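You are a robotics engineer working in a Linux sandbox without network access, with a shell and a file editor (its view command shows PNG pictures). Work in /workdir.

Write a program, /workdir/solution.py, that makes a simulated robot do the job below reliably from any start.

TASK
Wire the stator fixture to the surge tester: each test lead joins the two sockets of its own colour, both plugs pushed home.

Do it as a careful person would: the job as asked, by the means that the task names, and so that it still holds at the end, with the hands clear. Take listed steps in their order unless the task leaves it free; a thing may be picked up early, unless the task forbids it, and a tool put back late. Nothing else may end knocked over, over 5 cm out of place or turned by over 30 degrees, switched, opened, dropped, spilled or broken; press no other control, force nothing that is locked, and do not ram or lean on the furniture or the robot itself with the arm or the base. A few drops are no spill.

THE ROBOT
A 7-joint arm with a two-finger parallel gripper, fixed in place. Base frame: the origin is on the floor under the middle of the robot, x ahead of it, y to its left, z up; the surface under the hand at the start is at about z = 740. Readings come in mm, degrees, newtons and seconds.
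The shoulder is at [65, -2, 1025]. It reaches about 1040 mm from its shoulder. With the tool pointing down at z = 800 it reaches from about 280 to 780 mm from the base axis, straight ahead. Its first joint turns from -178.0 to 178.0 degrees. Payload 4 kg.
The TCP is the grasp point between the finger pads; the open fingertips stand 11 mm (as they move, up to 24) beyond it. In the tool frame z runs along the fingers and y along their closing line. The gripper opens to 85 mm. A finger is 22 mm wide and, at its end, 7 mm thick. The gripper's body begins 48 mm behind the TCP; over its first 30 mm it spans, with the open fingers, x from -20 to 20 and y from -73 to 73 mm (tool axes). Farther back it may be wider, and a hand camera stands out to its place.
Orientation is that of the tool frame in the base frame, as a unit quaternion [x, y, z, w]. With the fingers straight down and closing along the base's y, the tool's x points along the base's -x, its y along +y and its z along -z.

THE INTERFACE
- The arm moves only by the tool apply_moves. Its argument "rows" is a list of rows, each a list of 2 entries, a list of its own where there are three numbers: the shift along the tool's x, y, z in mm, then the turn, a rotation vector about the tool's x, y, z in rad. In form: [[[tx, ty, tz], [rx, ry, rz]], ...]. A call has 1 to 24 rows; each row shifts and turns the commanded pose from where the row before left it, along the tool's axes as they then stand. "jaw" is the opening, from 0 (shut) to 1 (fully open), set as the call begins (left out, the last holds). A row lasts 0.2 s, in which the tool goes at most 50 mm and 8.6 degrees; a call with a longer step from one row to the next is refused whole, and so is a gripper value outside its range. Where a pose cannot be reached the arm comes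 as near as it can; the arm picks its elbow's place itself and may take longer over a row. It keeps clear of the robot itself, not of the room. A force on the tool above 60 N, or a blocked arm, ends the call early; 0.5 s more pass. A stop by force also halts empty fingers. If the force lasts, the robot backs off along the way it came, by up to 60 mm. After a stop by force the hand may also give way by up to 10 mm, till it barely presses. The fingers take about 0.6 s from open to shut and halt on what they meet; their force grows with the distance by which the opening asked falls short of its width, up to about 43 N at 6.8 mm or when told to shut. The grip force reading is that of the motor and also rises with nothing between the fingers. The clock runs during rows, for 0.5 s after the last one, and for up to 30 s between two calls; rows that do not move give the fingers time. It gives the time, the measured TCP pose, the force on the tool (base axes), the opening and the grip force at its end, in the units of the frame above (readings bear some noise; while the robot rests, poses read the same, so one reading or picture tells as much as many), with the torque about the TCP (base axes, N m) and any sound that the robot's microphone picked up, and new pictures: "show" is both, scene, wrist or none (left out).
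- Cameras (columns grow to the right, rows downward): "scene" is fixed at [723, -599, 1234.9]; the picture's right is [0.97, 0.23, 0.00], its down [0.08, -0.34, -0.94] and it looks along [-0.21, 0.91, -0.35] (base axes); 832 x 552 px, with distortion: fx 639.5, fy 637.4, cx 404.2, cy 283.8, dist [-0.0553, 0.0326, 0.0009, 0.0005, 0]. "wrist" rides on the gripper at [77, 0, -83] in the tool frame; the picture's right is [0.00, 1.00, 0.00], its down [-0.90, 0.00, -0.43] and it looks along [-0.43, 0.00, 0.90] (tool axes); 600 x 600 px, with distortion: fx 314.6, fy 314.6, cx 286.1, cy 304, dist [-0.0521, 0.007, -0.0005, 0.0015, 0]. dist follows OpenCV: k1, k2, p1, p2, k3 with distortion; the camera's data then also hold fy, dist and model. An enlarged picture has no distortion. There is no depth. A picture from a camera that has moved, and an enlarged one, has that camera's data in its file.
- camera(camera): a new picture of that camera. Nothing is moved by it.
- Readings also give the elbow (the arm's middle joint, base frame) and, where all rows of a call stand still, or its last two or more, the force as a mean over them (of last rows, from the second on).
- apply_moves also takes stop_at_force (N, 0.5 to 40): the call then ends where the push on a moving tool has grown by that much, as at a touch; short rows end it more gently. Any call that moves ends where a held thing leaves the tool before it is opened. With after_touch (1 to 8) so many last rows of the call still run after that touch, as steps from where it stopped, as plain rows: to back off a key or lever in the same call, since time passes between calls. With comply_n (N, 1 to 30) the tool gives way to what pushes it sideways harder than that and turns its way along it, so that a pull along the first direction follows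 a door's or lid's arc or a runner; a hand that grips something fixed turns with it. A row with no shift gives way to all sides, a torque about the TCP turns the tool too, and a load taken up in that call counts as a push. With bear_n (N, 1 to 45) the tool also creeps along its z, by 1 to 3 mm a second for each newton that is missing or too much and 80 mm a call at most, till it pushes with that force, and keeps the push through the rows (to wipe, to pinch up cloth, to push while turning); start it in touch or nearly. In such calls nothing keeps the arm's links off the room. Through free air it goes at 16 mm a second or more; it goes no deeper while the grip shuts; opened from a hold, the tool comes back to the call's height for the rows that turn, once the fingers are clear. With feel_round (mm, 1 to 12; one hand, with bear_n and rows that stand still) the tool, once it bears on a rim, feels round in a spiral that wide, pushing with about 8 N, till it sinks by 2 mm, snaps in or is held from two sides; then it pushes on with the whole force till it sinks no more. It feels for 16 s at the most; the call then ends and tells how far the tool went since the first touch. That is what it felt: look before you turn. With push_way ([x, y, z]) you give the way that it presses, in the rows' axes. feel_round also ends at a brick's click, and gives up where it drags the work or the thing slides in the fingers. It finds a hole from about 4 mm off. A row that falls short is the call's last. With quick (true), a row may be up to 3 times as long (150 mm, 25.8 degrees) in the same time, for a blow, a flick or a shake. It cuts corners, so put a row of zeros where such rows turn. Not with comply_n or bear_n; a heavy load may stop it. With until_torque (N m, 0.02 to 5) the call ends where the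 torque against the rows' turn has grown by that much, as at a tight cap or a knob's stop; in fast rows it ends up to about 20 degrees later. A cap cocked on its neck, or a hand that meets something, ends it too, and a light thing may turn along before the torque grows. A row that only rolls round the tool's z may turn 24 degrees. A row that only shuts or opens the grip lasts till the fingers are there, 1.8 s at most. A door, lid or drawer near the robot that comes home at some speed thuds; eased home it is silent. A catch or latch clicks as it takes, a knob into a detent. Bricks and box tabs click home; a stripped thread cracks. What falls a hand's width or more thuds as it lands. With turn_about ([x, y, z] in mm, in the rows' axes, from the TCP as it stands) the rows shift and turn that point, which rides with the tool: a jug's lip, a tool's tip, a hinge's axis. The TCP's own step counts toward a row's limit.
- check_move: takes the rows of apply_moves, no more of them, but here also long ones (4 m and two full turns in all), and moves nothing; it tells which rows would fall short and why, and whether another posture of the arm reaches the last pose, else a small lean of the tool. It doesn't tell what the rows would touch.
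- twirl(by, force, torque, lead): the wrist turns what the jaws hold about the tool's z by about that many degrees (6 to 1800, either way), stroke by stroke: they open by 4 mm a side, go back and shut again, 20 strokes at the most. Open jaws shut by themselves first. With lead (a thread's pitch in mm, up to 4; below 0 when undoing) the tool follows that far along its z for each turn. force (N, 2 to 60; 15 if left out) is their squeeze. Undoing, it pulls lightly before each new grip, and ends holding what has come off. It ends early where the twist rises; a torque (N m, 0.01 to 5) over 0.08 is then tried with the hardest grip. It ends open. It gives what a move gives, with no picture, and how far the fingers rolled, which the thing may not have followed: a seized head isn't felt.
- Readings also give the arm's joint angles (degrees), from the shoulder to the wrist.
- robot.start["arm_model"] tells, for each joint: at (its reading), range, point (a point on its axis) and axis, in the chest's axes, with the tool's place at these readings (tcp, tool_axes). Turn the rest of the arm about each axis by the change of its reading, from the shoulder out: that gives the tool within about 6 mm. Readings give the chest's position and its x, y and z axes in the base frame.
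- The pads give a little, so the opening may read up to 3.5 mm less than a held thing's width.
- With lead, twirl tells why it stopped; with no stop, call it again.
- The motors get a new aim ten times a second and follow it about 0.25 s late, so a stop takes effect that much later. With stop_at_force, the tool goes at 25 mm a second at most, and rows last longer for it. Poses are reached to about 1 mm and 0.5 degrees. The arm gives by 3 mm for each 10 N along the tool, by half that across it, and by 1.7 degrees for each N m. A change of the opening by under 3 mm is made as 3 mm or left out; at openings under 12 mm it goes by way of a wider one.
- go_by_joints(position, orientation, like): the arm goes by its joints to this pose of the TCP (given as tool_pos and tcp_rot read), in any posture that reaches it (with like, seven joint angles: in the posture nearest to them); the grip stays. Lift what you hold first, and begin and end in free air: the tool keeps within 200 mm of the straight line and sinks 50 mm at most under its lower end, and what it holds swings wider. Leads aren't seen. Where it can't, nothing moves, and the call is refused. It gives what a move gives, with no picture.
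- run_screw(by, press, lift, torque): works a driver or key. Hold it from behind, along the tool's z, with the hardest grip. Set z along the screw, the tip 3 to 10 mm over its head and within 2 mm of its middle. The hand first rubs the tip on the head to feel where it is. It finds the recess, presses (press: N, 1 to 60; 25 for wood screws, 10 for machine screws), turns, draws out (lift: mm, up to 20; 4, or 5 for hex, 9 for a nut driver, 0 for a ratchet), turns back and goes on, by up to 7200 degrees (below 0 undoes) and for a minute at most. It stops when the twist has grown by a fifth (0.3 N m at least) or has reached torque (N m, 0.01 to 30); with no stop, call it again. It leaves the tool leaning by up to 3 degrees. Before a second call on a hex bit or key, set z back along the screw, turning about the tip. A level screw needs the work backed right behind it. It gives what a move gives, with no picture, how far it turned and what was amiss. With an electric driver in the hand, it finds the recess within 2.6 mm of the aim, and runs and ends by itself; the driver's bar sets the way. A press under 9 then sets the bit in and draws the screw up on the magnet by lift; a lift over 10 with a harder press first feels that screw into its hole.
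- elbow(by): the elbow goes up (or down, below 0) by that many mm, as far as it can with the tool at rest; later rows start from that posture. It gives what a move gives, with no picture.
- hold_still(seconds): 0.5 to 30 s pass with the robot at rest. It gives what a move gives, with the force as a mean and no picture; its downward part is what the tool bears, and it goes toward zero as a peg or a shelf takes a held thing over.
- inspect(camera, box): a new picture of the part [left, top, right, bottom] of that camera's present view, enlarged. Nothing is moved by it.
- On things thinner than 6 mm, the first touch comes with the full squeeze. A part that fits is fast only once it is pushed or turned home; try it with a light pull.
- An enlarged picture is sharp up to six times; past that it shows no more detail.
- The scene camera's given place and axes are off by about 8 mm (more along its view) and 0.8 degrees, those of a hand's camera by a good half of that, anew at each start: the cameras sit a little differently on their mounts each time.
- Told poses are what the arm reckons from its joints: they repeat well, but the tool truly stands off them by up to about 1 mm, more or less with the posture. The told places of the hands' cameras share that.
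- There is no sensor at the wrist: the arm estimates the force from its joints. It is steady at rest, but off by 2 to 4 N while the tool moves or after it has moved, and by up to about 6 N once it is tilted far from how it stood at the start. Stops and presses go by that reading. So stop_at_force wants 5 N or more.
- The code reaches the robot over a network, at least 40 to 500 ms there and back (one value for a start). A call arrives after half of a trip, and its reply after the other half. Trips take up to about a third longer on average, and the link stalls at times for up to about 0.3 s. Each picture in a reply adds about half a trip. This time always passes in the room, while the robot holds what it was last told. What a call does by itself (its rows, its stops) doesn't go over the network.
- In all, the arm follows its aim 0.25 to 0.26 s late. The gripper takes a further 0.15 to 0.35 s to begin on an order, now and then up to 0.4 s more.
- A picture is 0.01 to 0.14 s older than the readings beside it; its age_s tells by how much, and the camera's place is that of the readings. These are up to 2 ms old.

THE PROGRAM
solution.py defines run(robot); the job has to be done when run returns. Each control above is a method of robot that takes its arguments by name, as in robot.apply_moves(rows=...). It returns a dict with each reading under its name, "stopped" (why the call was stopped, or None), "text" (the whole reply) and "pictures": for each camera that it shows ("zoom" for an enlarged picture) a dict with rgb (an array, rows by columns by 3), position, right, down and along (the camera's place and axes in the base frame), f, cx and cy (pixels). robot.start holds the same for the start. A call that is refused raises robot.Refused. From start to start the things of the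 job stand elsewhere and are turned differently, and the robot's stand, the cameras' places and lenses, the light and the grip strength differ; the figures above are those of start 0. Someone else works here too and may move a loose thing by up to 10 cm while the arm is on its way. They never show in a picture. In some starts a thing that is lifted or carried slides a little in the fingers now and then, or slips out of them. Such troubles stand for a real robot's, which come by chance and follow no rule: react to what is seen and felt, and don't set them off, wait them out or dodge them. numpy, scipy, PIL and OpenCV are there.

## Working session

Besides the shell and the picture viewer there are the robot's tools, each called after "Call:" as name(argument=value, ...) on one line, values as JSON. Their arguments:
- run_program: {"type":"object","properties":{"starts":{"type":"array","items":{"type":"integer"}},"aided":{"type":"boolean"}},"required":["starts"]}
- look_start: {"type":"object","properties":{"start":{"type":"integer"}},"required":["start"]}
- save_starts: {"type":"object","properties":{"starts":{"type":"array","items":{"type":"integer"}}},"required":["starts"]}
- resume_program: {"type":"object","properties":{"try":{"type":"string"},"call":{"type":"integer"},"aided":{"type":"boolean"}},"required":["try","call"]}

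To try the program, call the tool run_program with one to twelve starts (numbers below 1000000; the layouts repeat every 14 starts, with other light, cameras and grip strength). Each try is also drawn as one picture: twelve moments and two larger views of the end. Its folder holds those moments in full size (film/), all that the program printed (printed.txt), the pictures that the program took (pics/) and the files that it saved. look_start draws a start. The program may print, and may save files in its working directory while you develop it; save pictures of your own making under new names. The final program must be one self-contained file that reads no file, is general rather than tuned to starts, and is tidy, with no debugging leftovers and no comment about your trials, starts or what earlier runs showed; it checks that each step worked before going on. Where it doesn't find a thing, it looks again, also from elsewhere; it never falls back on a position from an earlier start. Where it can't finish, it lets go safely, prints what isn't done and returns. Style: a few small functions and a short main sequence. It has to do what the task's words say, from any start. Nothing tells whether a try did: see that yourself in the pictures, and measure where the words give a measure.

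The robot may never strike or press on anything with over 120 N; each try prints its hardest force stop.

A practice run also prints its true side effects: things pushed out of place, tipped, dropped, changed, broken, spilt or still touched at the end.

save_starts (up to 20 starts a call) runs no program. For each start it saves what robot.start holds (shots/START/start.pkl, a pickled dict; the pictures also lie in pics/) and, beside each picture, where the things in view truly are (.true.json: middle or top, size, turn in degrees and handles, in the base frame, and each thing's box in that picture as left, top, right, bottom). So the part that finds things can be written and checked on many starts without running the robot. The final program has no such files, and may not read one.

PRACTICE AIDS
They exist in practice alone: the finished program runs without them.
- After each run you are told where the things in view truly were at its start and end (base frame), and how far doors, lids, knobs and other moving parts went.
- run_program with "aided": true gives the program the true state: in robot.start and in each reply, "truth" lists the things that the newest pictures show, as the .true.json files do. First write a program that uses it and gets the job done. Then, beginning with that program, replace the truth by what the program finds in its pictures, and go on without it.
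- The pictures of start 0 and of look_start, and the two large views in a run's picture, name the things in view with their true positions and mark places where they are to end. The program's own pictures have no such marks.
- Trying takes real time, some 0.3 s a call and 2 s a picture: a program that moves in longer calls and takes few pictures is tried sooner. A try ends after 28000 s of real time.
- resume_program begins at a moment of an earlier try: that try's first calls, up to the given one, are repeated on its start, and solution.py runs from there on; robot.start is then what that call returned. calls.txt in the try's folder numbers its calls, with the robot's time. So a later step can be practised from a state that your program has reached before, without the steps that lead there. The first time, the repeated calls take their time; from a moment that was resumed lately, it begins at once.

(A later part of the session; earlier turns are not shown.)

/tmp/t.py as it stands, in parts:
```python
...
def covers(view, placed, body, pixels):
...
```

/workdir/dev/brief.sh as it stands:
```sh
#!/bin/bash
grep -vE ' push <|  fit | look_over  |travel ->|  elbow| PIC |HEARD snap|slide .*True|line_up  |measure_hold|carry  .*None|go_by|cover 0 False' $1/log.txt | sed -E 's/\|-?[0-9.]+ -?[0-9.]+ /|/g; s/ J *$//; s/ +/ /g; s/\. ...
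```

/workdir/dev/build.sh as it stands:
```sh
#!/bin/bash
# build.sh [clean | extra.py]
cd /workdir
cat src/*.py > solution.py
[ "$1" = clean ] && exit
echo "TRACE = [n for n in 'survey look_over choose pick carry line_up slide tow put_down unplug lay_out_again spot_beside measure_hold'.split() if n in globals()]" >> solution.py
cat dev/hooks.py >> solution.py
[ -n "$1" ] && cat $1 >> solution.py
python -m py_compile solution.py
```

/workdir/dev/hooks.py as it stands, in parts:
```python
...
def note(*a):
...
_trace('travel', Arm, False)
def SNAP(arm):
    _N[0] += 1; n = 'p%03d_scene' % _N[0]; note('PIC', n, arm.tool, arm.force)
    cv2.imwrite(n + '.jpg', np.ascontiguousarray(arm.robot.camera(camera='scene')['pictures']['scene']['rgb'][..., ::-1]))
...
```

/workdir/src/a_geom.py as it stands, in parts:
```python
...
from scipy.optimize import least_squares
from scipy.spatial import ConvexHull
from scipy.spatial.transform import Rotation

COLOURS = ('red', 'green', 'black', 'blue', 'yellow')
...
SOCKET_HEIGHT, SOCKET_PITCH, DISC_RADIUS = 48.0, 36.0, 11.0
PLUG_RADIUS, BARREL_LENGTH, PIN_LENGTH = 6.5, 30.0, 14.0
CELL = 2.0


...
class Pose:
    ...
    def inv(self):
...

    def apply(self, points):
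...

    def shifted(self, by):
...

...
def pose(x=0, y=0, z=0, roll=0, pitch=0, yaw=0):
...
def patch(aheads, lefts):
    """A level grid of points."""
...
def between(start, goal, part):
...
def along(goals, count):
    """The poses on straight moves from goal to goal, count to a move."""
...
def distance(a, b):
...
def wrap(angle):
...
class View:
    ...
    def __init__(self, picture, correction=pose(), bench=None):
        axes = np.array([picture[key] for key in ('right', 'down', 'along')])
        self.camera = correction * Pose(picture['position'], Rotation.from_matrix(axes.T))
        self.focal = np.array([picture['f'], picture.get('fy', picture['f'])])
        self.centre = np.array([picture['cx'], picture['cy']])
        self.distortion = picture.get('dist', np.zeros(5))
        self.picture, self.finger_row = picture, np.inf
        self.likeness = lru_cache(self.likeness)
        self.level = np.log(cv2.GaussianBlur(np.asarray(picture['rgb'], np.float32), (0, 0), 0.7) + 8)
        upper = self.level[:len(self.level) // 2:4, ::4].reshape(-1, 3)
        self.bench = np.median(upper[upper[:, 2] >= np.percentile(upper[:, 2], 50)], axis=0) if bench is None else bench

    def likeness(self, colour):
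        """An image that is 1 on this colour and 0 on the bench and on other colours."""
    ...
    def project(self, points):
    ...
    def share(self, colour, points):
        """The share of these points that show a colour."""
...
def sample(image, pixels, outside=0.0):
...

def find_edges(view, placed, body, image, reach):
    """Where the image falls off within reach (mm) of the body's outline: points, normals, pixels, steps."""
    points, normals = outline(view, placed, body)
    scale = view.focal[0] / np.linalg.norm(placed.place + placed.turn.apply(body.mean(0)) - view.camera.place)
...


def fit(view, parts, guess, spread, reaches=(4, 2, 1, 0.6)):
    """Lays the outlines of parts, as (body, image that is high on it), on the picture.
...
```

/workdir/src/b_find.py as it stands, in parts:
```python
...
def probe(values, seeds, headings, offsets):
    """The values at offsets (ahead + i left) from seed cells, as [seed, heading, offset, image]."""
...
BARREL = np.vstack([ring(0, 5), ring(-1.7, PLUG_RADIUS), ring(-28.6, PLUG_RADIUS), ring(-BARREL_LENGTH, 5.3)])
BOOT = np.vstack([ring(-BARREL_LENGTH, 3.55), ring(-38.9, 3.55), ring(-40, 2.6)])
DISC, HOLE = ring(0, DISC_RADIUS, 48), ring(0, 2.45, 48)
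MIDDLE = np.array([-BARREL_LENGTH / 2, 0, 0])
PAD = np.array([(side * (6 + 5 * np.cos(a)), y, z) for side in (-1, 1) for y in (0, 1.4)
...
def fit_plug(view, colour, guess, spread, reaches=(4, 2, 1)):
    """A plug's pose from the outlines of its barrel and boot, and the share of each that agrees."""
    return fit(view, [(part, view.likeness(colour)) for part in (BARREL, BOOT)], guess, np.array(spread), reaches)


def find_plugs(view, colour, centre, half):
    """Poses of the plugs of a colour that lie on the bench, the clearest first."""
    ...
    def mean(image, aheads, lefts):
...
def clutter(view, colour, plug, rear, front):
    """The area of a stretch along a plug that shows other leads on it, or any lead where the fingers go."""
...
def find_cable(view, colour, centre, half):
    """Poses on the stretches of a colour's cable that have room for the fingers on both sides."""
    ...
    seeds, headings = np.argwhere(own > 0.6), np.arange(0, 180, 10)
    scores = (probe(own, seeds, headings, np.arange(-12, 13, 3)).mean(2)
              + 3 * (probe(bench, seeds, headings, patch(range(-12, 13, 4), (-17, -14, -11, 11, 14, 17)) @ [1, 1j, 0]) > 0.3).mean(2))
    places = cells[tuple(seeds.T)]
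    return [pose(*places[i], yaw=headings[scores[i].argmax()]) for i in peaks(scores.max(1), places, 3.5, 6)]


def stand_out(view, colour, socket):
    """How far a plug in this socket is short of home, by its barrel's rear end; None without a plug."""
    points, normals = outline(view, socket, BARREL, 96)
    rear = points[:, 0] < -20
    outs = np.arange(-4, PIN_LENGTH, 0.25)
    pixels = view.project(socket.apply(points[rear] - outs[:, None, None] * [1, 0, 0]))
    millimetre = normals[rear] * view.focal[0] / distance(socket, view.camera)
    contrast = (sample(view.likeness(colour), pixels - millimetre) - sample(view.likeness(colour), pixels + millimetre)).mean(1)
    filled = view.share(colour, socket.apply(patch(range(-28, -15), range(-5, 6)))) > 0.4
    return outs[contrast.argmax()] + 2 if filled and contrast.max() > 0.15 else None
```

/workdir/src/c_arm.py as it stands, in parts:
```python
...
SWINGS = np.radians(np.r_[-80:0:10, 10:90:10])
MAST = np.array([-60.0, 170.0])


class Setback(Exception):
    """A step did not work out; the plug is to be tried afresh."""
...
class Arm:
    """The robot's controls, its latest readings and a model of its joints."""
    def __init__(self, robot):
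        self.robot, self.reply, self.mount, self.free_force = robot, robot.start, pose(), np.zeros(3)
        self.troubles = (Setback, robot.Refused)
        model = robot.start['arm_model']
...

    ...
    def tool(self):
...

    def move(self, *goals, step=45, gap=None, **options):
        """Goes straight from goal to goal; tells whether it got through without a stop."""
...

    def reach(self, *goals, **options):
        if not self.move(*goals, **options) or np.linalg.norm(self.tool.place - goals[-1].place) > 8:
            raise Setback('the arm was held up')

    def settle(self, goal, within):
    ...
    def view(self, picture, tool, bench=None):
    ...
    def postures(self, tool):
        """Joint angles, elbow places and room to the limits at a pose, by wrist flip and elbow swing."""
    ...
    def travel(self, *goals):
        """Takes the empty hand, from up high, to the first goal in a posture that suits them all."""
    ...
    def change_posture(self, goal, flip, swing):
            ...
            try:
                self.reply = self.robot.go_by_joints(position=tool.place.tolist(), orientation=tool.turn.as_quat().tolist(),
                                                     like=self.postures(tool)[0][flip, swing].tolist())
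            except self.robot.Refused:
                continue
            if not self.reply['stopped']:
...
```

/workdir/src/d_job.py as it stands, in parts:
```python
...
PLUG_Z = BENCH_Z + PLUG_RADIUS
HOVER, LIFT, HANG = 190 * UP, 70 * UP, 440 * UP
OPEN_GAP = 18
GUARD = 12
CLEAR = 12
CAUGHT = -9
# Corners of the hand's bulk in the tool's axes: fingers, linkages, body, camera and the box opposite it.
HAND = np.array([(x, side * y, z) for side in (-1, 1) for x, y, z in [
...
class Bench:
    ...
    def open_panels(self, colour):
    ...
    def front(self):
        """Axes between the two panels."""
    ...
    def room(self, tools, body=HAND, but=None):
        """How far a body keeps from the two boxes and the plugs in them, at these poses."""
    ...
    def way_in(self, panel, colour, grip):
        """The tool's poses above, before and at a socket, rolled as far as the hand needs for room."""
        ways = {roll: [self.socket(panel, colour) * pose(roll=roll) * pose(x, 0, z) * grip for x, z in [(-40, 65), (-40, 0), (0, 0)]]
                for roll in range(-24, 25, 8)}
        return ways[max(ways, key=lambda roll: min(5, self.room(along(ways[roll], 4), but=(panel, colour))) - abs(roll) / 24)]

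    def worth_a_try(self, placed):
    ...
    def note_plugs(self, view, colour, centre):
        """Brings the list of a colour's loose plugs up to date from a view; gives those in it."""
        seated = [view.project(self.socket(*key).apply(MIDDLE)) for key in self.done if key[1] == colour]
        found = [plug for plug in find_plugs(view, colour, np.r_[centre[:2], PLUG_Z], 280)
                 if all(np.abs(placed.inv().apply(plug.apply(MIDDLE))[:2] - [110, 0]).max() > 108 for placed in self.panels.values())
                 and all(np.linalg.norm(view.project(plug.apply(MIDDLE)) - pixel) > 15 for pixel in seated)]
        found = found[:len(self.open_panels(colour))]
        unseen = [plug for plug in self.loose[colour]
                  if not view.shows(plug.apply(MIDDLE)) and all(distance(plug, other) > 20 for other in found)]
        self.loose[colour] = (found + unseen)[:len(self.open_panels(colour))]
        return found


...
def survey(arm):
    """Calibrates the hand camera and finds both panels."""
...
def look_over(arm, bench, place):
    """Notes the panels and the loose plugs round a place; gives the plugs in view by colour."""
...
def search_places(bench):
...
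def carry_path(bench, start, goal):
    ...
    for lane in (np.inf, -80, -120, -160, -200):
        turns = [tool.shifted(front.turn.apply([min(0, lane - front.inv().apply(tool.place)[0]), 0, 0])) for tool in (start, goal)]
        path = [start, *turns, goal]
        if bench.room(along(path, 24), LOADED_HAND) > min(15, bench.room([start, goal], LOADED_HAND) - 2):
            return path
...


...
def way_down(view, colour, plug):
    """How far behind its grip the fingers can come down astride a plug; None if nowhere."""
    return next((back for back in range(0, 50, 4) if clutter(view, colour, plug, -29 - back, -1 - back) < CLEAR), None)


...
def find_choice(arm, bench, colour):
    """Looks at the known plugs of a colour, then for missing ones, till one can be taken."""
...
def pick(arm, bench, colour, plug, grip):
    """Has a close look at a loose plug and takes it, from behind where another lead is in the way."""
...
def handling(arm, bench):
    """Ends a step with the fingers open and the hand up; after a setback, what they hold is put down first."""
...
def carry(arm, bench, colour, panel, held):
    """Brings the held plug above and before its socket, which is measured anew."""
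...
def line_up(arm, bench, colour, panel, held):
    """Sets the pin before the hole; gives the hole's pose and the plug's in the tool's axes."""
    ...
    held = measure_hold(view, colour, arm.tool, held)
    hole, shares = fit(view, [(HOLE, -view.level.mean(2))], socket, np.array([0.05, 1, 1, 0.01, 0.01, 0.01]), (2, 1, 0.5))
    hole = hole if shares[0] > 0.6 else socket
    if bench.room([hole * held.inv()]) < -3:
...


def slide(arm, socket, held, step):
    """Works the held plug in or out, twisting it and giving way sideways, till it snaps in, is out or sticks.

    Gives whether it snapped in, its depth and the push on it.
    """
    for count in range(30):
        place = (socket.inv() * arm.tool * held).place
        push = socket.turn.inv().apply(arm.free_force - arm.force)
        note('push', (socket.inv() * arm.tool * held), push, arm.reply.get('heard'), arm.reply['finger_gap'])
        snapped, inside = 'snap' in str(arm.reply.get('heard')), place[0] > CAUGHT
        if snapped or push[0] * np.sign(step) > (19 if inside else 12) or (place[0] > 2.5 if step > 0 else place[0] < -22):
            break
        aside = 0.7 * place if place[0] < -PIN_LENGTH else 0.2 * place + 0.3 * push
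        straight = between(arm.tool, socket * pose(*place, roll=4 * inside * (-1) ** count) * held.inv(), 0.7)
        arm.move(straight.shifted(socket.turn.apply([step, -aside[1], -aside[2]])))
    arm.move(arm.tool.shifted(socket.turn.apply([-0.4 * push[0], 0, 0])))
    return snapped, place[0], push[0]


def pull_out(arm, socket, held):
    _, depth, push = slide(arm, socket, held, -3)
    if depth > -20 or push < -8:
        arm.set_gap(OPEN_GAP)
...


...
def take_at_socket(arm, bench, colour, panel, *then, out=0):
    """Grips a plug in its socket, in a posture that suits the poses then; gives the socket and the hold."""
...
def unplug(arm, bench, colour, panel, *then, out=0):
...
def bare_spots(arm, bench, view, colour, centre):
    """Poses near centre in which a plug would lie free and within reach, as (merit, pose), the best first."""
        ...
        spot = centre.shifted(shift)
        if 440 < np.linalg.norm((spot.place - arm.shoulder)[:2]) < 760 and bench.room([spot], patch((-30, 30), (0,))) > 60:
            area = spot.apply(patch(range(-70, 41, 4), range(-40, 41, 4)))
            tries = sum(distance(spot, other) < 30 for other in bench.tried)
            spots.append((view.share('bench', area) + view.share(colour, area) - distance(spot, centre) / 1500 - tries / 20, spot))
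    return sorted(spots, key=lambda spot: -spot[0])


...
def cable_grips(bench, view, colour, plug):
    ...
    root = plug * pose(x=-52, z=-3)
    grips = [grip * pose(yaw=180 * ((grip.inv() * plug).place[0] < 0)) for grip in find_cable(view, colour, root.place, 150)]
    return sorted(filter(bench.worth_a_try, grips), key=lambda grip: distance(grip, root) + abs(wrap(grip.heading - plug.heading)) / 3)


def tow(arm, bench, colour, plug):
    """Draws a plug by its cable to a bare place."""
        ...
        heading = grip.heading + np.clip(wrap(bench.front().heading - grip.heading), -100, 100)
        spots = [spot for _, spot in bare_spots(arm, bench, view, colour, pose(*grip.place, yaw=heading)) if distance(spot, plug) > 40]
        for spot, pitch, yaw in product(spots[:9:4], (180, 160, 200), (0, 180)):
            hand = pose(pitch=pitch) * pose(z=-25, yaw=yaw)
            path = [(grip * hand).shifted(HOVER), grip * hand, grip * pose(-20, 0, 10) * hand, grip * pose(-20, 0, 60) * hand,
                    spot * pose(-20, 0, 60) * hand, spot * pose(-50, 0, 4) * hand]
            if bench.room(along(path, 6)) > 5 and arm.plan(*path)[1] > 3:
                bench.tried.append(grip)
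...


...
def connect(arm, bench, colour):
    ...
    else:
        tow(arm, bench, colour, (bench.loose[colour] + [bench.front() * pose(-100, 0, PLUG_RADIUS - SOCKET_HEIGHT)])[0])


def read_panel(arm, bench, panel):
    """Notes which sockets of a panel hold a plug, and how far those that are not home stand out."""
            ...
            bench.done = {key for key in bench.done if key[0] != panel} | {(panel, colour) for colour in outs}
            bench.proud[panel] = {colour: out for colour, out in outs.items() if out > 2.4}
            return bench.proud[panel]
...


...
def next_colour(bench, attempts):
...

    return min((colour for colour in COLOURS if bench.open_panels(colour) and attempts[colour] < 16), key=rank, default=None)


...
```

```bash
cd /workdir; python - <<'EOF'
p='/workdir/src/b_find.py'; s=open(p).read()
s=s[:s.index("def stand_out(")]+'''def stand_out(view, colour, socket):
    """How far a plug in this socket is short of home, by the shape of its rear end; None without a plug."""
    if view.share(colour, socket.apply(patch(range(-28, -15), range(-5, 6)))) < 0.4:
        return None
    pixels = view.project(socket.apply(patch(np.arange(-60, -16, 0.5), np.r_[-8.5:-2:0.5, 2.5:9:0.5])))
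    outs = np.arange(-2, PIN_LENGTH, 0.5)
    shapes = [np.any([covers(view, socket * pose(x=SUNK - out), part, pixels) for part in (BARREL, BOOT)], 0) for out in outs]
    agreement = np.corrcoef(sample(view.likeness(colour), pixels), shapes)[0, 1:]
    return outs[agreement.argmax()] if agreement.max() > 0.3 else None
'''
s=s.replace("MIDDLE = np","SUNK = 2\nMIDDLE = np")
open(p,'w').write(s)
p='/workdir/src/a_geom.py'; s=open(p).read()
s=s.replace('''def find_edges(''','''def covers(view, placed, body, pixels):
    """Which pixels lie inside the outline of a convex body."""
    sides = ConvexHull(view.project(placed.apply(body))).equations
    return (pixels @ sides[:, :2].T + sides[:, 2] < 0).all(1)


def find_edges(''')
open(p,'w').write(s)
p='/workdir/src/d_job.py'; s=open(p).read()
s=s.replace("if out > 2.4}","if out > 2}")
s=s.replace('''    return snapped, place[0], push[0]
''','''    return snapped or arm.heard('snap'), place[0], push[0]
''').replace("'snap' in str(arm.reply.get('heard')), place","arm.heard('snap'), place")
open(p,'w').write(s)
p='/workdir/src/c_arm.py'; s=open(p).read()
s=s.replace('''    def move(self''','''    def heard(self, sound):
        return sound in str(self.reply.get('heard'))

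    def move(self''')
open(p,'w').write(s)
EOF
cat > /tmp/extra.py <<'EOF'

def slide2(arm, socket, held, bias, wig, limit=22):
    socket, held = socket * pose(x=10), held * pose(x=10); rec = []
    for count in range(30):
        place = (socket.inv() * arm.tool * held).place
        push = socket.turn.inv().apply(arm.free_force - arm.force)
        rec.append((place[0], *push))
        snapped, inside = arm.heard('snap'), place[0] > CAUGHT
        if snapped or push[0] > (limit if inside else 12) or place[0] > 2.5: break
        aside = 0.7 * place if place[0] < -PIN_LENGTH else 0.2 * place + 0.3 * push
        sway = inside * (-1) ** count
        straight = between(arm.tool, socket * pose(*place, roll=4 * sway, pitch=bias + wig * sway) * held.inv(), 0.7)
        arm.move(straight.shifted(socket.turn.apply([1.5, -aside[1], -aside[2]])))
    arm.move(arm.tool.shifted(socket.turn.apply([-0.4 * push[0], 0, 0])))
    note('TRACE', ' '.join('%.1f:%.0f,%.0f,%.0f' % r for r in rec))
    return snapped or arm.heard('snap'), '%.1f:%.1f,%.0f,%.0f' % max(rec, key=lambda r: r[1])
def _run0(robot):
    arm = Arm(robot); bench = survey(arm)
    for place in search_places(bench)[:3]:
        with suppress(*arm.troubles): look_over(arm, bench, place)
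    colour = 'black'
    plug, panel, grip, poses = find_choice(arm, bench, colour)
    arm.travel(*poses); held = pick(arm, bench, colour, plug, grip)
    panel = [p for p in bench.panels if p[0] == 'red'][0]
    first = bench.panels[panel]
    for rep in range(2):
      for bias, wig in [(0, 0), (2, 0), (4, 0), (1.5, 3)]:
        for stuck in (0, 1):
            carry(arm, bench, colour, panel, held); was = bench.panels[panel]
            hole, held = line_up(arm, bench, colour, panel, held)
            ok, peak = slide2(arm, hole, held, 0, 0, 9) if stuck else slide2(arm, hole, held, bias, wig)
            txt = '' if stuck else '%s %s' % (ok, peak)
            for again in range(4):
                with handling(arm, bench): pass
                out = read_panel(arm, bench, panel).get(colour) if not ok else None
                if not out: break
                ok, peak = slide2(arm, *take_at_socket(arm, bench, colour, panel, out=out), bias, wig); txt += ' | out %.1f %s %s' % (out, ok, peak)
            note('RESULT', stuck, bias, wig, txt, 'box', round(distance(first, was)))
            held = unplug(arm, bench, colour, panel)
            arm.reach(arm.tool * held * pose(x=-18) * held.inv())
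EOF
dev/build.sh /tmp/extra.py; echo ok
```

```text
ok
```

Call:
run_program(starts=[106,103,99], aided=true)

```text
start 106: the program ran to its end; ended at 1110 s after 926 calls; force stops 0; side effects: test lead black fixture plug is still touched; picture: runs/023_start106/film.png
truly, at the start (base frame, mm): blue test lead middle [212.0, 641.0, 743.0]; blue test plug middle [298.0, 722.0, 746.0], turned -62.0 degrees; blue test plug middle [327.0, 669.0, 746.0], turned -62.0 degrees; green test lead middle [269.0, 400.0, 743.0]; green test plug middle [339.0, 496.0, 746.0], turned -51.0 degrees; green test plug middle [377.0, 449.0, 746.0], turned -51.0 degrees; red test lead middle [360.0, 364.0, 743.0]; red test plug middle [448.0, 443.0, 746.0], turned -63.0 degrees; red test plug middle [475.0, 389.0, 746.0], turned -63.0 degrees; black test lead middle [524.0, 126.0, 743.0]; black test plug middle [528.0, 244.0, 746.0], turned -17.0 degrees; black test plug middle [586.0, 227.0, 746.0], turned -17.0 degrees; yellow test lead middle [685.0, 154.0, 743.0]; yellow test plug middle [793.0, 203.0, 746.0], turned -80.0 degrees; yellow test plug middle [803.0, 143.0, 746.0], turned -80.0 degrees
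truly, at the end (base frame, mm): blue test lead middle [212.0, 641.0, 743.0]; green test lead middle [269.0, 400.0, 743.0]; green test plug middle [339.0, 496.0, 746.0], turned -51.0 degrees; green test plug middle [377.0, 449.0, 746.0], turned -51.0 degrees; red test lead middle [362.0, 366.0, 743.0]; red test plug middle [448.0, 443.0, 747.0], turned -63.0 degrees; red test plug middle [478.0, 395.0, 747.0], turned -63.0 degrees; black test lead middle [401.0, 380.0, 757.0]; black test plug middle [517.0, 358.0, 747.0], turned -109.0 degrees; black test plug middle [475.0, 448.0, 788.0], turned -45.0 degrees; yellow test lead middle [685.0, 154.0, 743.0]; yellow test plug middle [793.0, 203.0, 746.0], turned -80.0 degrees; yellow test plug middle [803.0, 143.0, 746.0], turned -80.0 degrees; surge tester middle [529.0, 553.0, 815.0], turned -45.0 degrees; stator fixture middle [740.0, 408.0, 781.0], turned -64.0 degrees
END done 0 sim 1109.5 real 2435

start 103: the program ran to its end; ended at 1068 s after 923 calls; force stops 0; side effects: test lead black fixture plug is still touched; picture: runs/023_start103/film.png
truly, at the start (base frame, mm): blue test lead middle [405.0, 59.0, 743.0]; blue test plug middle [485.0, 147.0, 746.0], turned -57.0 degrees; blue test plug middle [517.0, 96.0, 746.0], turned -57.0 degrees; green test lead middle [342.0, -92.0, 743.0]; green test plug middle [435.0, -19.0, 746.0], turned -66.0 degrees; green test plug middle [459.0, -74.0, 746.0], turned -66.0 degrees; red test lead middle [328.0, -187.0, 743.0]; red test plug middle [430.0, -127.0, 746.0], turned -74.0 degrees; red test plug middle [446.0, -185.0, 746.0], turned -74.0 degrees; black test lead middle [253.0, -285.0, 742.0]; black test plug middle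 [370.0, -270.0, 746.0], turned -97.0 degrees; black test plug middle [363.0, -329.0, 746.0], turned -97.0 degrees; yellow test lead middle [422.0, -563.0, 743.0]; yellow test plug middle [540.0, -567.0, 746.0], turned -107.0 degrees; yellow test plug middle [523.0, -624.0, 746.0], turned -107.0 degrees
truly, at the end (base frame, mm): blue test lead middle [405.0, 59.0, 743.0]; blue test plug middle [485.0, 147.0, 746.0], turned -57.0 degrees; blue test plug middle [517.0, 96.0, 746.0], turned -57.0 degrees; green test lead middle [342.0, -92.0, 743.0]; green test plug middle [435.0, -19.0, 746.0], turned -66.0 degrees; green test plug middle [459.0, -74.0, 747.0], turned -66.0 degrees; red test lead middle [332.0, -188.0, 743.0]; red test plug middle [430.0, -127.0, 747.0], turned -74.0 degrees; red test plug middle [453.0, -185.0, 747.0], turned -74.0 degrees; black test lead middle [402.0, -157.0, 758.0]; black test plug middle [442.0, -267.0, 747.0], turned -168.0 degrees; black test plug middle [505.0, -168.0, 788.0], turned -90.0 degrees; yellow test lead middle [422.0, -563.0, 743.0]; yellow test plug middle [540.0, -567.0, 746.0], turned -107.0 degrees; yellow test plug middle [523.0, -624.0, 746.0], turned -107.0 degrees; surge tester middle [615.0, -133.0, 815.0], turned -90.0 degrees
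END done 0 sim 1068.3 real 2416

start 99: the program ran to its end; ended at 1047 s after 929 calls; force stops 0; side effects: test lead black tester plug is still touched; picture: runs/023_start99/film.png
truly, at the start (base frame, mm): blue test lead middle [86.0, 441.0, 744.0]; blue test plug middle [125.0, 557.0, 746.0], turned -30.0 degrees; blue test plug middle [174.0, 513.0, 746.0], turned -36.0 degrees; green test lead middle [149.0, 446.0, 743.0]; green test plug middle [254.0, 498.0, 746.0], turned -80.0 degrees; green test plug middle [269.0, 440.0, 746.0], turned -75.0 degrees; red test lead middle [279.0, 286.0, 743.0]; red test plug middle [348.0, 381.0, 746.0], turned -51.0 degrees; red test plug middle [386.0, 335.0, 746.0], turned -51.0 degrees; black test lead middle [422.0, 103.0, 744.0]; black test plug middle [481.0, 212.0, 746.0], turned -41.0 degrees; black test plug middle [517.0, 163.0, 746.0], turned -37.0 degrees; yellow test lead middle [420.0, 37.0, 743.0]; yellow test plug middle [527.0, 89.0, 747.0], turned -78.0 degrees; yellow test plug middle [531.0, 47.0, 746.0], turned -68.0 degrees; surge tester middle [423.0, 518.0, 815.0], turned -45.0 degrees
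truly, at the end (base frame, mm): blue test lead middle [86.0, 441.0, 744.0]; blue test plug middle [125.0, 557.0, 746.0], turned -30.0 degrees; blue test plug middle [174.0, 513.0, 746.0], turned -36.0 degrees; green test lead middle [149.0, 446.0, 743.0]; green test plug middle [254.0, 498.0, 746.0], turned -80.0 degrees; green test plug middle [269.0, 440.0, 746.0], turned -75.0 degrees; red test lead middle [279.0, 286.0, 743.0]; red test plug middle [348.0, 381.0, 746.0], turned -51.0 degrees; red test plug middle [386.0, 335.0, 746.0], turned -51.0 degrees; black test lead middle [372.0, 262.0, 756.0]; black test plug middle [370.0, 412.0, 789.0], turned -45.0 degrees; black test plug middle [528.0, 171.0, 747.0], turned -117.0 degrees; yellow test lead middle [397.0, 179.0, 744.0]; yellow test plug middle [505.0, 157.0, 747.0], turned -129.0 degrees; yellow test plug middle [480.0, 79.0, 747.0], turned -129.0 degrees; surge tester middle [423.0, 518.0, 815.0], turned -45.0 degrees
END done 0 sim 1047.3 real 2356
```

```bash
cd /workdir; python - <<'EOF'
import re,collections
R=collections.defaultdict(list)
for s in (106,103,99):
    for l in open(f'/workdir/runs/023_start{s}/log.txt'):
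        m=re.search(r'RESULT (\d) (\S+) (\S+) (.*) box (\d+)',l)
        if m: R[m[1],m[2],m[3]].append('>'.join(('' if a=='True' else '!')+b for a,b in re.findall(r'(True|False) \S+?:(\d+)',m[4])))
for k in sorted(R): print(k,' '.join(R[k]))
EOF
```

```text
('0', '0', '0') 14 16 15 !12 12 13
('0', '1.50', '3') 11 9 12 13 14 12
('0', '2', '0') 14 19 13 16 20 12
('0', '4', '0') 17 13 16 16 19 !22>14
('1', '0', '0') 17 13 14 15 14 13
('1', '1.50', '3') 13 12 11 12 14 15
('1', '2', '0') 13 20 12 12 13 16
('1', '4', '0') 12 12 14 13 14 14
```

```bash
cd /workdir; python - <<'EOF'
p='/workdir/src/d_job.py'; s=open(p).read()
a=s.index("def slide("); b=s.index("def pull_out(")
s=s[:a]+'''def slide(arm, socket, held, step):
    """Wiggles the held plug in or out, giving way sideways, till it snaps in, is out or sticks.

    Gives whether it snapped in, its depth and the push on it.
    """
    socket, held = socket * pose(x=10), held * pose(x=10)
    for count in range(30):
        place = (socket.inv() * arm.tool * held).place
        push = socket.turn.inv().apply(arm.free_force - arm.force)
        note('push', (socket.inv() * arm.tool * held), push, arm.reply.get('heard'), arm.reply['finger_gap'])
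        snapped, inside = arm.heard('snap'), place[0] > CAUGHT
        if snapped or push[0] * np.sign(step) > (19 if inside else 12) or (place[0] > 3 if step > 0 else place[0] < -22):
            break
        aside = 0.7 * place if place[0] < -PIN_LENGTH else 0.2 * place + 0.3 * push
        sway = inside * (-1) ** count
        swayed = between(arm.tool, socket * pose(*place, roll=4 * sway, pitch=1.5 + 3 * sway) * held.inv(), 0.7)
        arm.move(swayed.shifted(socket.turn.apply([step, -aside[1], -aside[2]])))
    arm.move(arm.tool.shifted(socket.turn.apply([-0.4 * push[0], 0, 0])))
    return snapped or arm.heard('snap'), place[0], push[0]


'''+s[b:]
open(p,'w').write(s)
EOF
for s in 105 109 104; do echo == $s; dev/brief.sh runs/022_start$s 150 | grep -vE "^ ?[0-9.]+ c[0-9]+ (choose .*-> \[|pick [a-z]+ |seats|survey|spot_beside|slide|HEARD pop)" | head -14; done; grep -hE "SETBACK|STOP|thud" runs/022_start{98,99,100,101,103,106,111}/log.txt | cut -c1-130 | grep -v "snap home"
```

```text
== 105
 75 c66 STOP apply_moves stopped in row 3: the held thing left the tool; the commanded pose is now the measured one [0.30 -0.40 -1.10] [510.30 287.60 
 79 c66 carry SETBACK the arm was held up <510 287 836|-174> [7.50 46.90 -51.80 108.00 80.60 49.80 79.90] 0.00
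 456 c346 STOP apply_moves stopped in row 1: the held thing left the tool; the commanded pose is now the measured one [-0.10 0.60 -1.40] [371.00 583.7
 458 c346 carry SETBACK the arm was held up <371 583 799|-126> [43.90 54.50 -36.20 86.60 -114.50 -35.10 -59.30] 0.00
 525 c398 choose blue [] -> None
== 109
 17 c15 check row 1 (row 1: joint 1 at its end (1 is at the shoulder); short by 120 mm and 13 degrees; another posture of the arm reaches the last pos
 179 c140 cover 0 True
 332 c254 STOP apply_moves stopped in row 2: the held thing left the tool; the commanded pose is now the measured one [1.10 0.80 -2.10] [523.80 12.50 
 334 c254 carry SETBACK the arm was held up <523 12 801|-175> [37.60 43.10 53.80 128.70 -100.60 35.60 -81.90] 0.00
== 104
 36 c22 check row 1 (row 1: joint 1 at its end (1 is at the shoulder); short by 117 mm and 1 degrees; another posture of the arm reaches the last pose
 350 c226 choose green [<393 515 746|66>(1.25, 0.92)] -> None
 382 c251 unplug green T <630 226 1203|-136> <550 150 1005|-136> <577 283 869|-136> -> <-14 0 28|179>
 457 c283 lay_out_again green -> None
 582 c365 cover 32 True
 591 c369 pick SETBACK the fingers do not hold the barrel <364 441 767|-111> [16.10 59.40 -56.30 112.80 -81.50 -35.50 -65.30] 2.80
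 594 c372 put_down -> None
 609 c385 choose blue [<472 498 746|40>(1.31, 0.92)] -> None
 643 c409 unplug blue T <285 615 1204|-134> <208 536 1006|-134> <407 496 871|-134> -> <-14 0 29|-179>
 715 c439 lay_out_again blue -> None
```

```bash
cd /workdir; python - <<'EOF'
import re
def edit(name, pairs):
    p='/workdir/src/'+name; s=open(p).read()
    s=re.sub(r'(?m)^ +(note\(|SNAP\(|placed\.info).*\n','',s)
    for a,b in pairs:
        assert s.count(a)==1,(name,a,s.count(a))
        s=s.replace(a,b)
    open(p,'w').write(s)
edit('a_geom.py',[
("from scipy.spatial import ConvexHull\n","from scipy.spatial import ConvexHull, QhullError\n"),
("        self.bench = np.median(upper[upper[:, 2] >= np.percentile(upper[:, 2], 50)], axis=0) if bench is None else bench\n",
 "        self.bench = np.median(upper[upper[:, 2] >= np.median(upper[:, 2])], axis=0) if bench is None else bench\n"),
("CELL = 2.0\n","SUNK = 2.0  # how far a barrel that is home goes in past the socket's disc\nCELL = 2.0  # the grain of top views\n"),
])
edit('b_find.py',[
("SUNK = 2\n",""),
("""    return fit(view, [(part, view.likeness(colour)) for part in (BARREL, BOOT)], guess, np.array(spread), reaches)
""","""    return fit(view, [(part, view.likeness(colour)) for part in (BARREL, BOOT)], guess, np.array(spread), reaches)
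"""),
("""    scores = (probe(own, seeds, headings, np.arange(-12, 13, 3)).mean(2)
              + 3 * (probe(bench, seeds, headings, patch(range(-12, 13, 4), (-17, -14, -11, 11, 14, 17)) @ [1, 1j, 0]) > 0.3).mean(2))
""","""    beside = patch(range(-12, 13, 4), (-17, -14, -11, 11, 14, 17)) @ [1, 1j, 0]
    scores = (probe(own, seeds, headings, np.arange(-12, 13, 3)).mean(2)
              + 3 * (probe(bench, seeds, headings, beside) > 0.3).mean(2))
"""),
("""    shapes = [np.any([covers(view, socket * pose(x=SUNK - out), part, pixels) for part in (BARREL, BOOT)], 0) for out in outs]
""","""    plugs = [socket * pose(x=SUNK - out) for out in outs]
    shapes = [covers(view, plug, BARREL, pixels) | covers(view, plug, BOOT, pixels) for plug in plugs]
"""),
])
edit('c_arm.py',[
("(Setback, robot.Refused)","(Setback, robot.Refused, QhullError)"),
("MAST = np.array([-60.0, 170.0])\n","MAST = np.array([-60.0, 170.0])  # the post on the robot's stand, which the elbow has to miss\n"),
("""                self.reply = self.robot.go_by_joints(position=tool.place.tolist(), orientation=tool.turn.as_quat().tolist(),
                                                     like=self.postures(tool)[0][flip, swing].tolist())
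""","""                self.reply = self.robot.go_by_joints(
                    position=tool.place.tolist(), orientation=tool.turn.as_quat().tolist(),
                    like=self.postures(tool)[0][flip, swing].tolist())
"""),
("""        if not self.move(*goals, **options) or np.linalg.norm(self.tool.place - goals[-1].place) > 8:
            raise Setback('the arm was held up')
""","""        if not self.move(*goals, **options) or distance(self.tool, goals[-1]) > 8:
            raise Setback('the move was cut short')
"""),
])
edit('d_job.py',[
("""OPEN_GAP = 18
GUARD = 12
CLEAR = 12
CAUGHT = -9
""","""OPEN_GAP = 18
GUARD = 12  # N: a move near the things stops at this push
CLEAR = 12  # square mm of other leads that a free plug may show
CAUGHT = -9  # from this depth on, a socket holds the pin
"""),
("""        ways = {roll: [self.socket(panel, colour) * pose(roll=roll) * pose(x, 0, z) * grip for x, z in [(-40, 65), (-40, 0), (0, 0)]]
                for roll in range(-24, 25, 8)}
        return ways[max(ways, key=lambda roll: min(5, self.room(along(ways[roll], 4), but=(panel, colour))) - abs(roll) / 24)]
""","""        def way(roll):
            socket = self.socket(panel, colour) * pose(roll=roll)
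            return [socket * pose(x, 0, z) * grip for x, z in [(-40, 65), (-40, 0), (0, 0)]]

        def merit(roll):
            return min(5, self.room(along(way(roll), 4), but=(panel, colour))) - abs(roll) / 24

        return way(max(range(-24, 25, 8), key=merit))
"""),
("""        seated = [view.project(self.socket(*key).apply(MIDDLE)) for key in self.done if key[1] == colour]
        found = [plug for plug in find_plugs(view, colour, np.r_[centre[:2], PLUG_Z], 280)
                 if all(np.abs(placed.inv().apply(plug.apply(MIDDLE))[:2] - [110, 0]).max() > 108 for placed in self.panels.values())
                 and all(np.linalg.norm(view.project(plug.apply(MIDDLE)) - pixel) > 15 for pixel in seated)]
        found = found[:len(self.open_panels(colour))]
""","""        seated = [view.project(self.socket(*key).apply(MIDDLE)) for key in self.done if key[1] == colour]

        def is_loose(plug):
            middle = plug.apply(MIDDLE)
            return (all(np.abs(box.inv().apply(middle)[:2] - [110, 0]).max() > 108 for box in self.panels.values())
                    and all(np.linalg.norm(view.project(middle) - pixel) > 15 for pixel in seated))

        found = list(filter(is_loose, find_plugs(view, colour, np.r_[centre[:2], PLUG_Z], 280)))
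        found = found[:len(self.open_panels(colour))]
"""),
("""        turns = [tool.shifted(front.turn.apply([min(0, lane - front.inv().apply(tool.place)[0]), 0, 0])) for tool in (start, goal)]
""","""        turns = [tool.shifted(front.turn.apply([min(0, lane - front.inv().apply(tool.place)[0]), 0, 0]))
                 for tool in (start, goal)]
"""),
("""    return next((back for back in range(0, 50, 4) if clutter(view, colour, plug, -29 - back, -1 - back) < CLEAR), None)
""","""    return next((back for back in range(0, 50, 4) if clutter(view, colour, plug, -29 - back, -1 - back) < CLEAR), None)
"""),
("""    hole, shares = fit(view, [(HOLE, -view.level.mean(2))], socket, np.array([0.05, 1, 1, 0.01, 0.01, 0.01]), (2, 1, 0.5))
""","""    across = np.array([0.05, 1, 1, 0.01, 0.01, 0.01])
    hole, shares = fit(view, [(HOLE, -view.level.mean(2))], socket, across, (2, 1, 0.5))
"""),
("""        snapped, inside = arm.heard('snap'), place[0] > CAUGHT
        if snapped or push[0] * np.sign(step) > (19 if inside else 12) or (place[0] > 3 if step > 0 else place[0] < -22):
            break
""","""        snapped, inside = arm.heard('snap'), place[0] > CAUGHT
        at_end = place[0] > 3 if step > 0 else place[0] < -22
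        if snapped or at_end or push[0] * np.sign(step) > (19 if inside else 12):
            break
"""),
("""        if 440 < np.linalg.norm((spot.place - arm.shoulder)[:2]) < 760 and bench.room([spot], patch((-30, 30), (0,))) > 60:
            area = spot.apply(patch(range(-70, 41, 4), range(-40, 41, 4)))
            tries = sum(distance(spot, other) < 30 for other in bench.tried)
            spots.append((view.share('bench', area) + view.share(colour, area) - distance(spot, centre) / 1500 - tries / 20, spot))
""","""        radius = np.linalg.norm((spot.place - arm.shoulder)[:2])
        if 440 < radius < 760 and bench.room([spot], patch((-30, 30), (0,))) > 60:
            area = spot.apply(patch(range(-70, 41, 4), range(-40, 41, 4)))
            bareness = view.share('bench', area) + view.share(colour, area)
            tries = sum(distance(spot, other) < 30 for other in bench.tried)
            spots.append((bareness - distance(spot, centre) / 1500 - tries / 20, spot))
"""),
("""    grips = [grip * pose(yaw=180 * ((grip.inv() * plug).place[0] < 0)) for grip in find_cable(view, colour, root.place, 150)]
    return sorted(filter(bench.worth_a_try, grips), key=lambda grip: distance(grip, root) + abs(wrap(grip.heading - plug.heading)) / 3)
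""","""    grips = [grip * pose(yaw=180 * ((grip.inv() * plug).place[0] < 0))
             for grip in find_cable(view, colour, root.place, 150)]
    return sorted(filter(bench.worth_a_try, grips),
                  key=lambda grip: distance(grip, root) + abs(wrap(grip.heading - plug.heading)) / 3)
"""),
("""        spots = [spot for _, spot in bare_spots(arm, bench, view, colour, pose(*grip.place, yaw=heading)) if distance(spot, plug) > 40]
""","""        spots = [spot for _, spot in bare_spots(arm, bench, view, colour, pose(*grip.place, yaw=heading))
                 if distance(spot, plug) > 40]
"""),
("""            path = [(grip * hand).shifted(HOVER), grip * hand, grip * pose(-20, 0, 10) * hand, grip * pose(-20, 0, 60) * hand,
                    spot * pose(-20, 0, 60) * hand, spot * pose(-50, 0, 4) * hand]
""","""            path = [each * hand for each in (
                grip.shifted(HOVER), grip, grip * pose(-20, 0, 10), grip * pose(-20, 0, 60),
                spot * pose(-20, 0, 60), spot * pose(-50, 0, 4))]
"""),
("""        tow(arm, bench, colour, (bench.loose[colour] + [bench.front() * pose(-100, 0, PLUG_RADIUS - SOCKET_HEIGHT)])[0])
""","""        before_panels = bench.front() * pose(-100, 0, PLUG_RADIUS - SOCKET_HEIGHT)
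        tow(arm, bench, colour, next(iter(bench.loose[colour]), before_panels))
"""),
("""    return min((colour for colour in COLOURS if bench.open_panels(colour) and attempts[colour] < 16), key=rank, default=None)
""","""    left = [colour for colour in COLOURS if bench.open_panels(colour) and attempts[colour] < 16]
    return min(left, key=rank, default=None)
"""),
])
p='/workdir/dev/hooks.py'; s=open(p).read()
s=s.replace("def SNAP(arm):","""import sys as _sys
_heard0, _read0, _stand0, _outs = Arm.heard, read_panel, stand_out, {}
def _heard(s, sound):
    f = _sys._getframe(1); l = f.f_locals
    if f.f_code.co_name == 'slide' and l.get('push') is not _outs.get('last'):
        _outs['last'] = l['push']; note('push', l['socket'].inv() * s.tool * l['held'], l['push'], s.reply.get('heard'), s.reply['finger_gap'])
    return _heard0(s, sound)
Arm.heard = _heard
def stand_out(view, colour, socket): _outs[colour] = _stand0(view, colour, socket); return _outs[colour]
def _read(arm, bench, panel):
    was = [key[1] for key in bench.done if key[0] == panel]; out = _read0(arm, bench, panel)
    note('seats', panel, {c: _outs[c] for c in panel}, was); return out
read_panel = _read
def SNAP(arm):""")
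open(p,'w').write(s)
EOF
dev/build.sh clean; awk 'length>120{print FILENAME": "FNR": "length}' solution.py; wc -l solution.py; python -m pyflakes solution.py 2>&1 | head; dev/build.sh
```

```text
1026 solution.py
python3.13: No module named pyflakes
```

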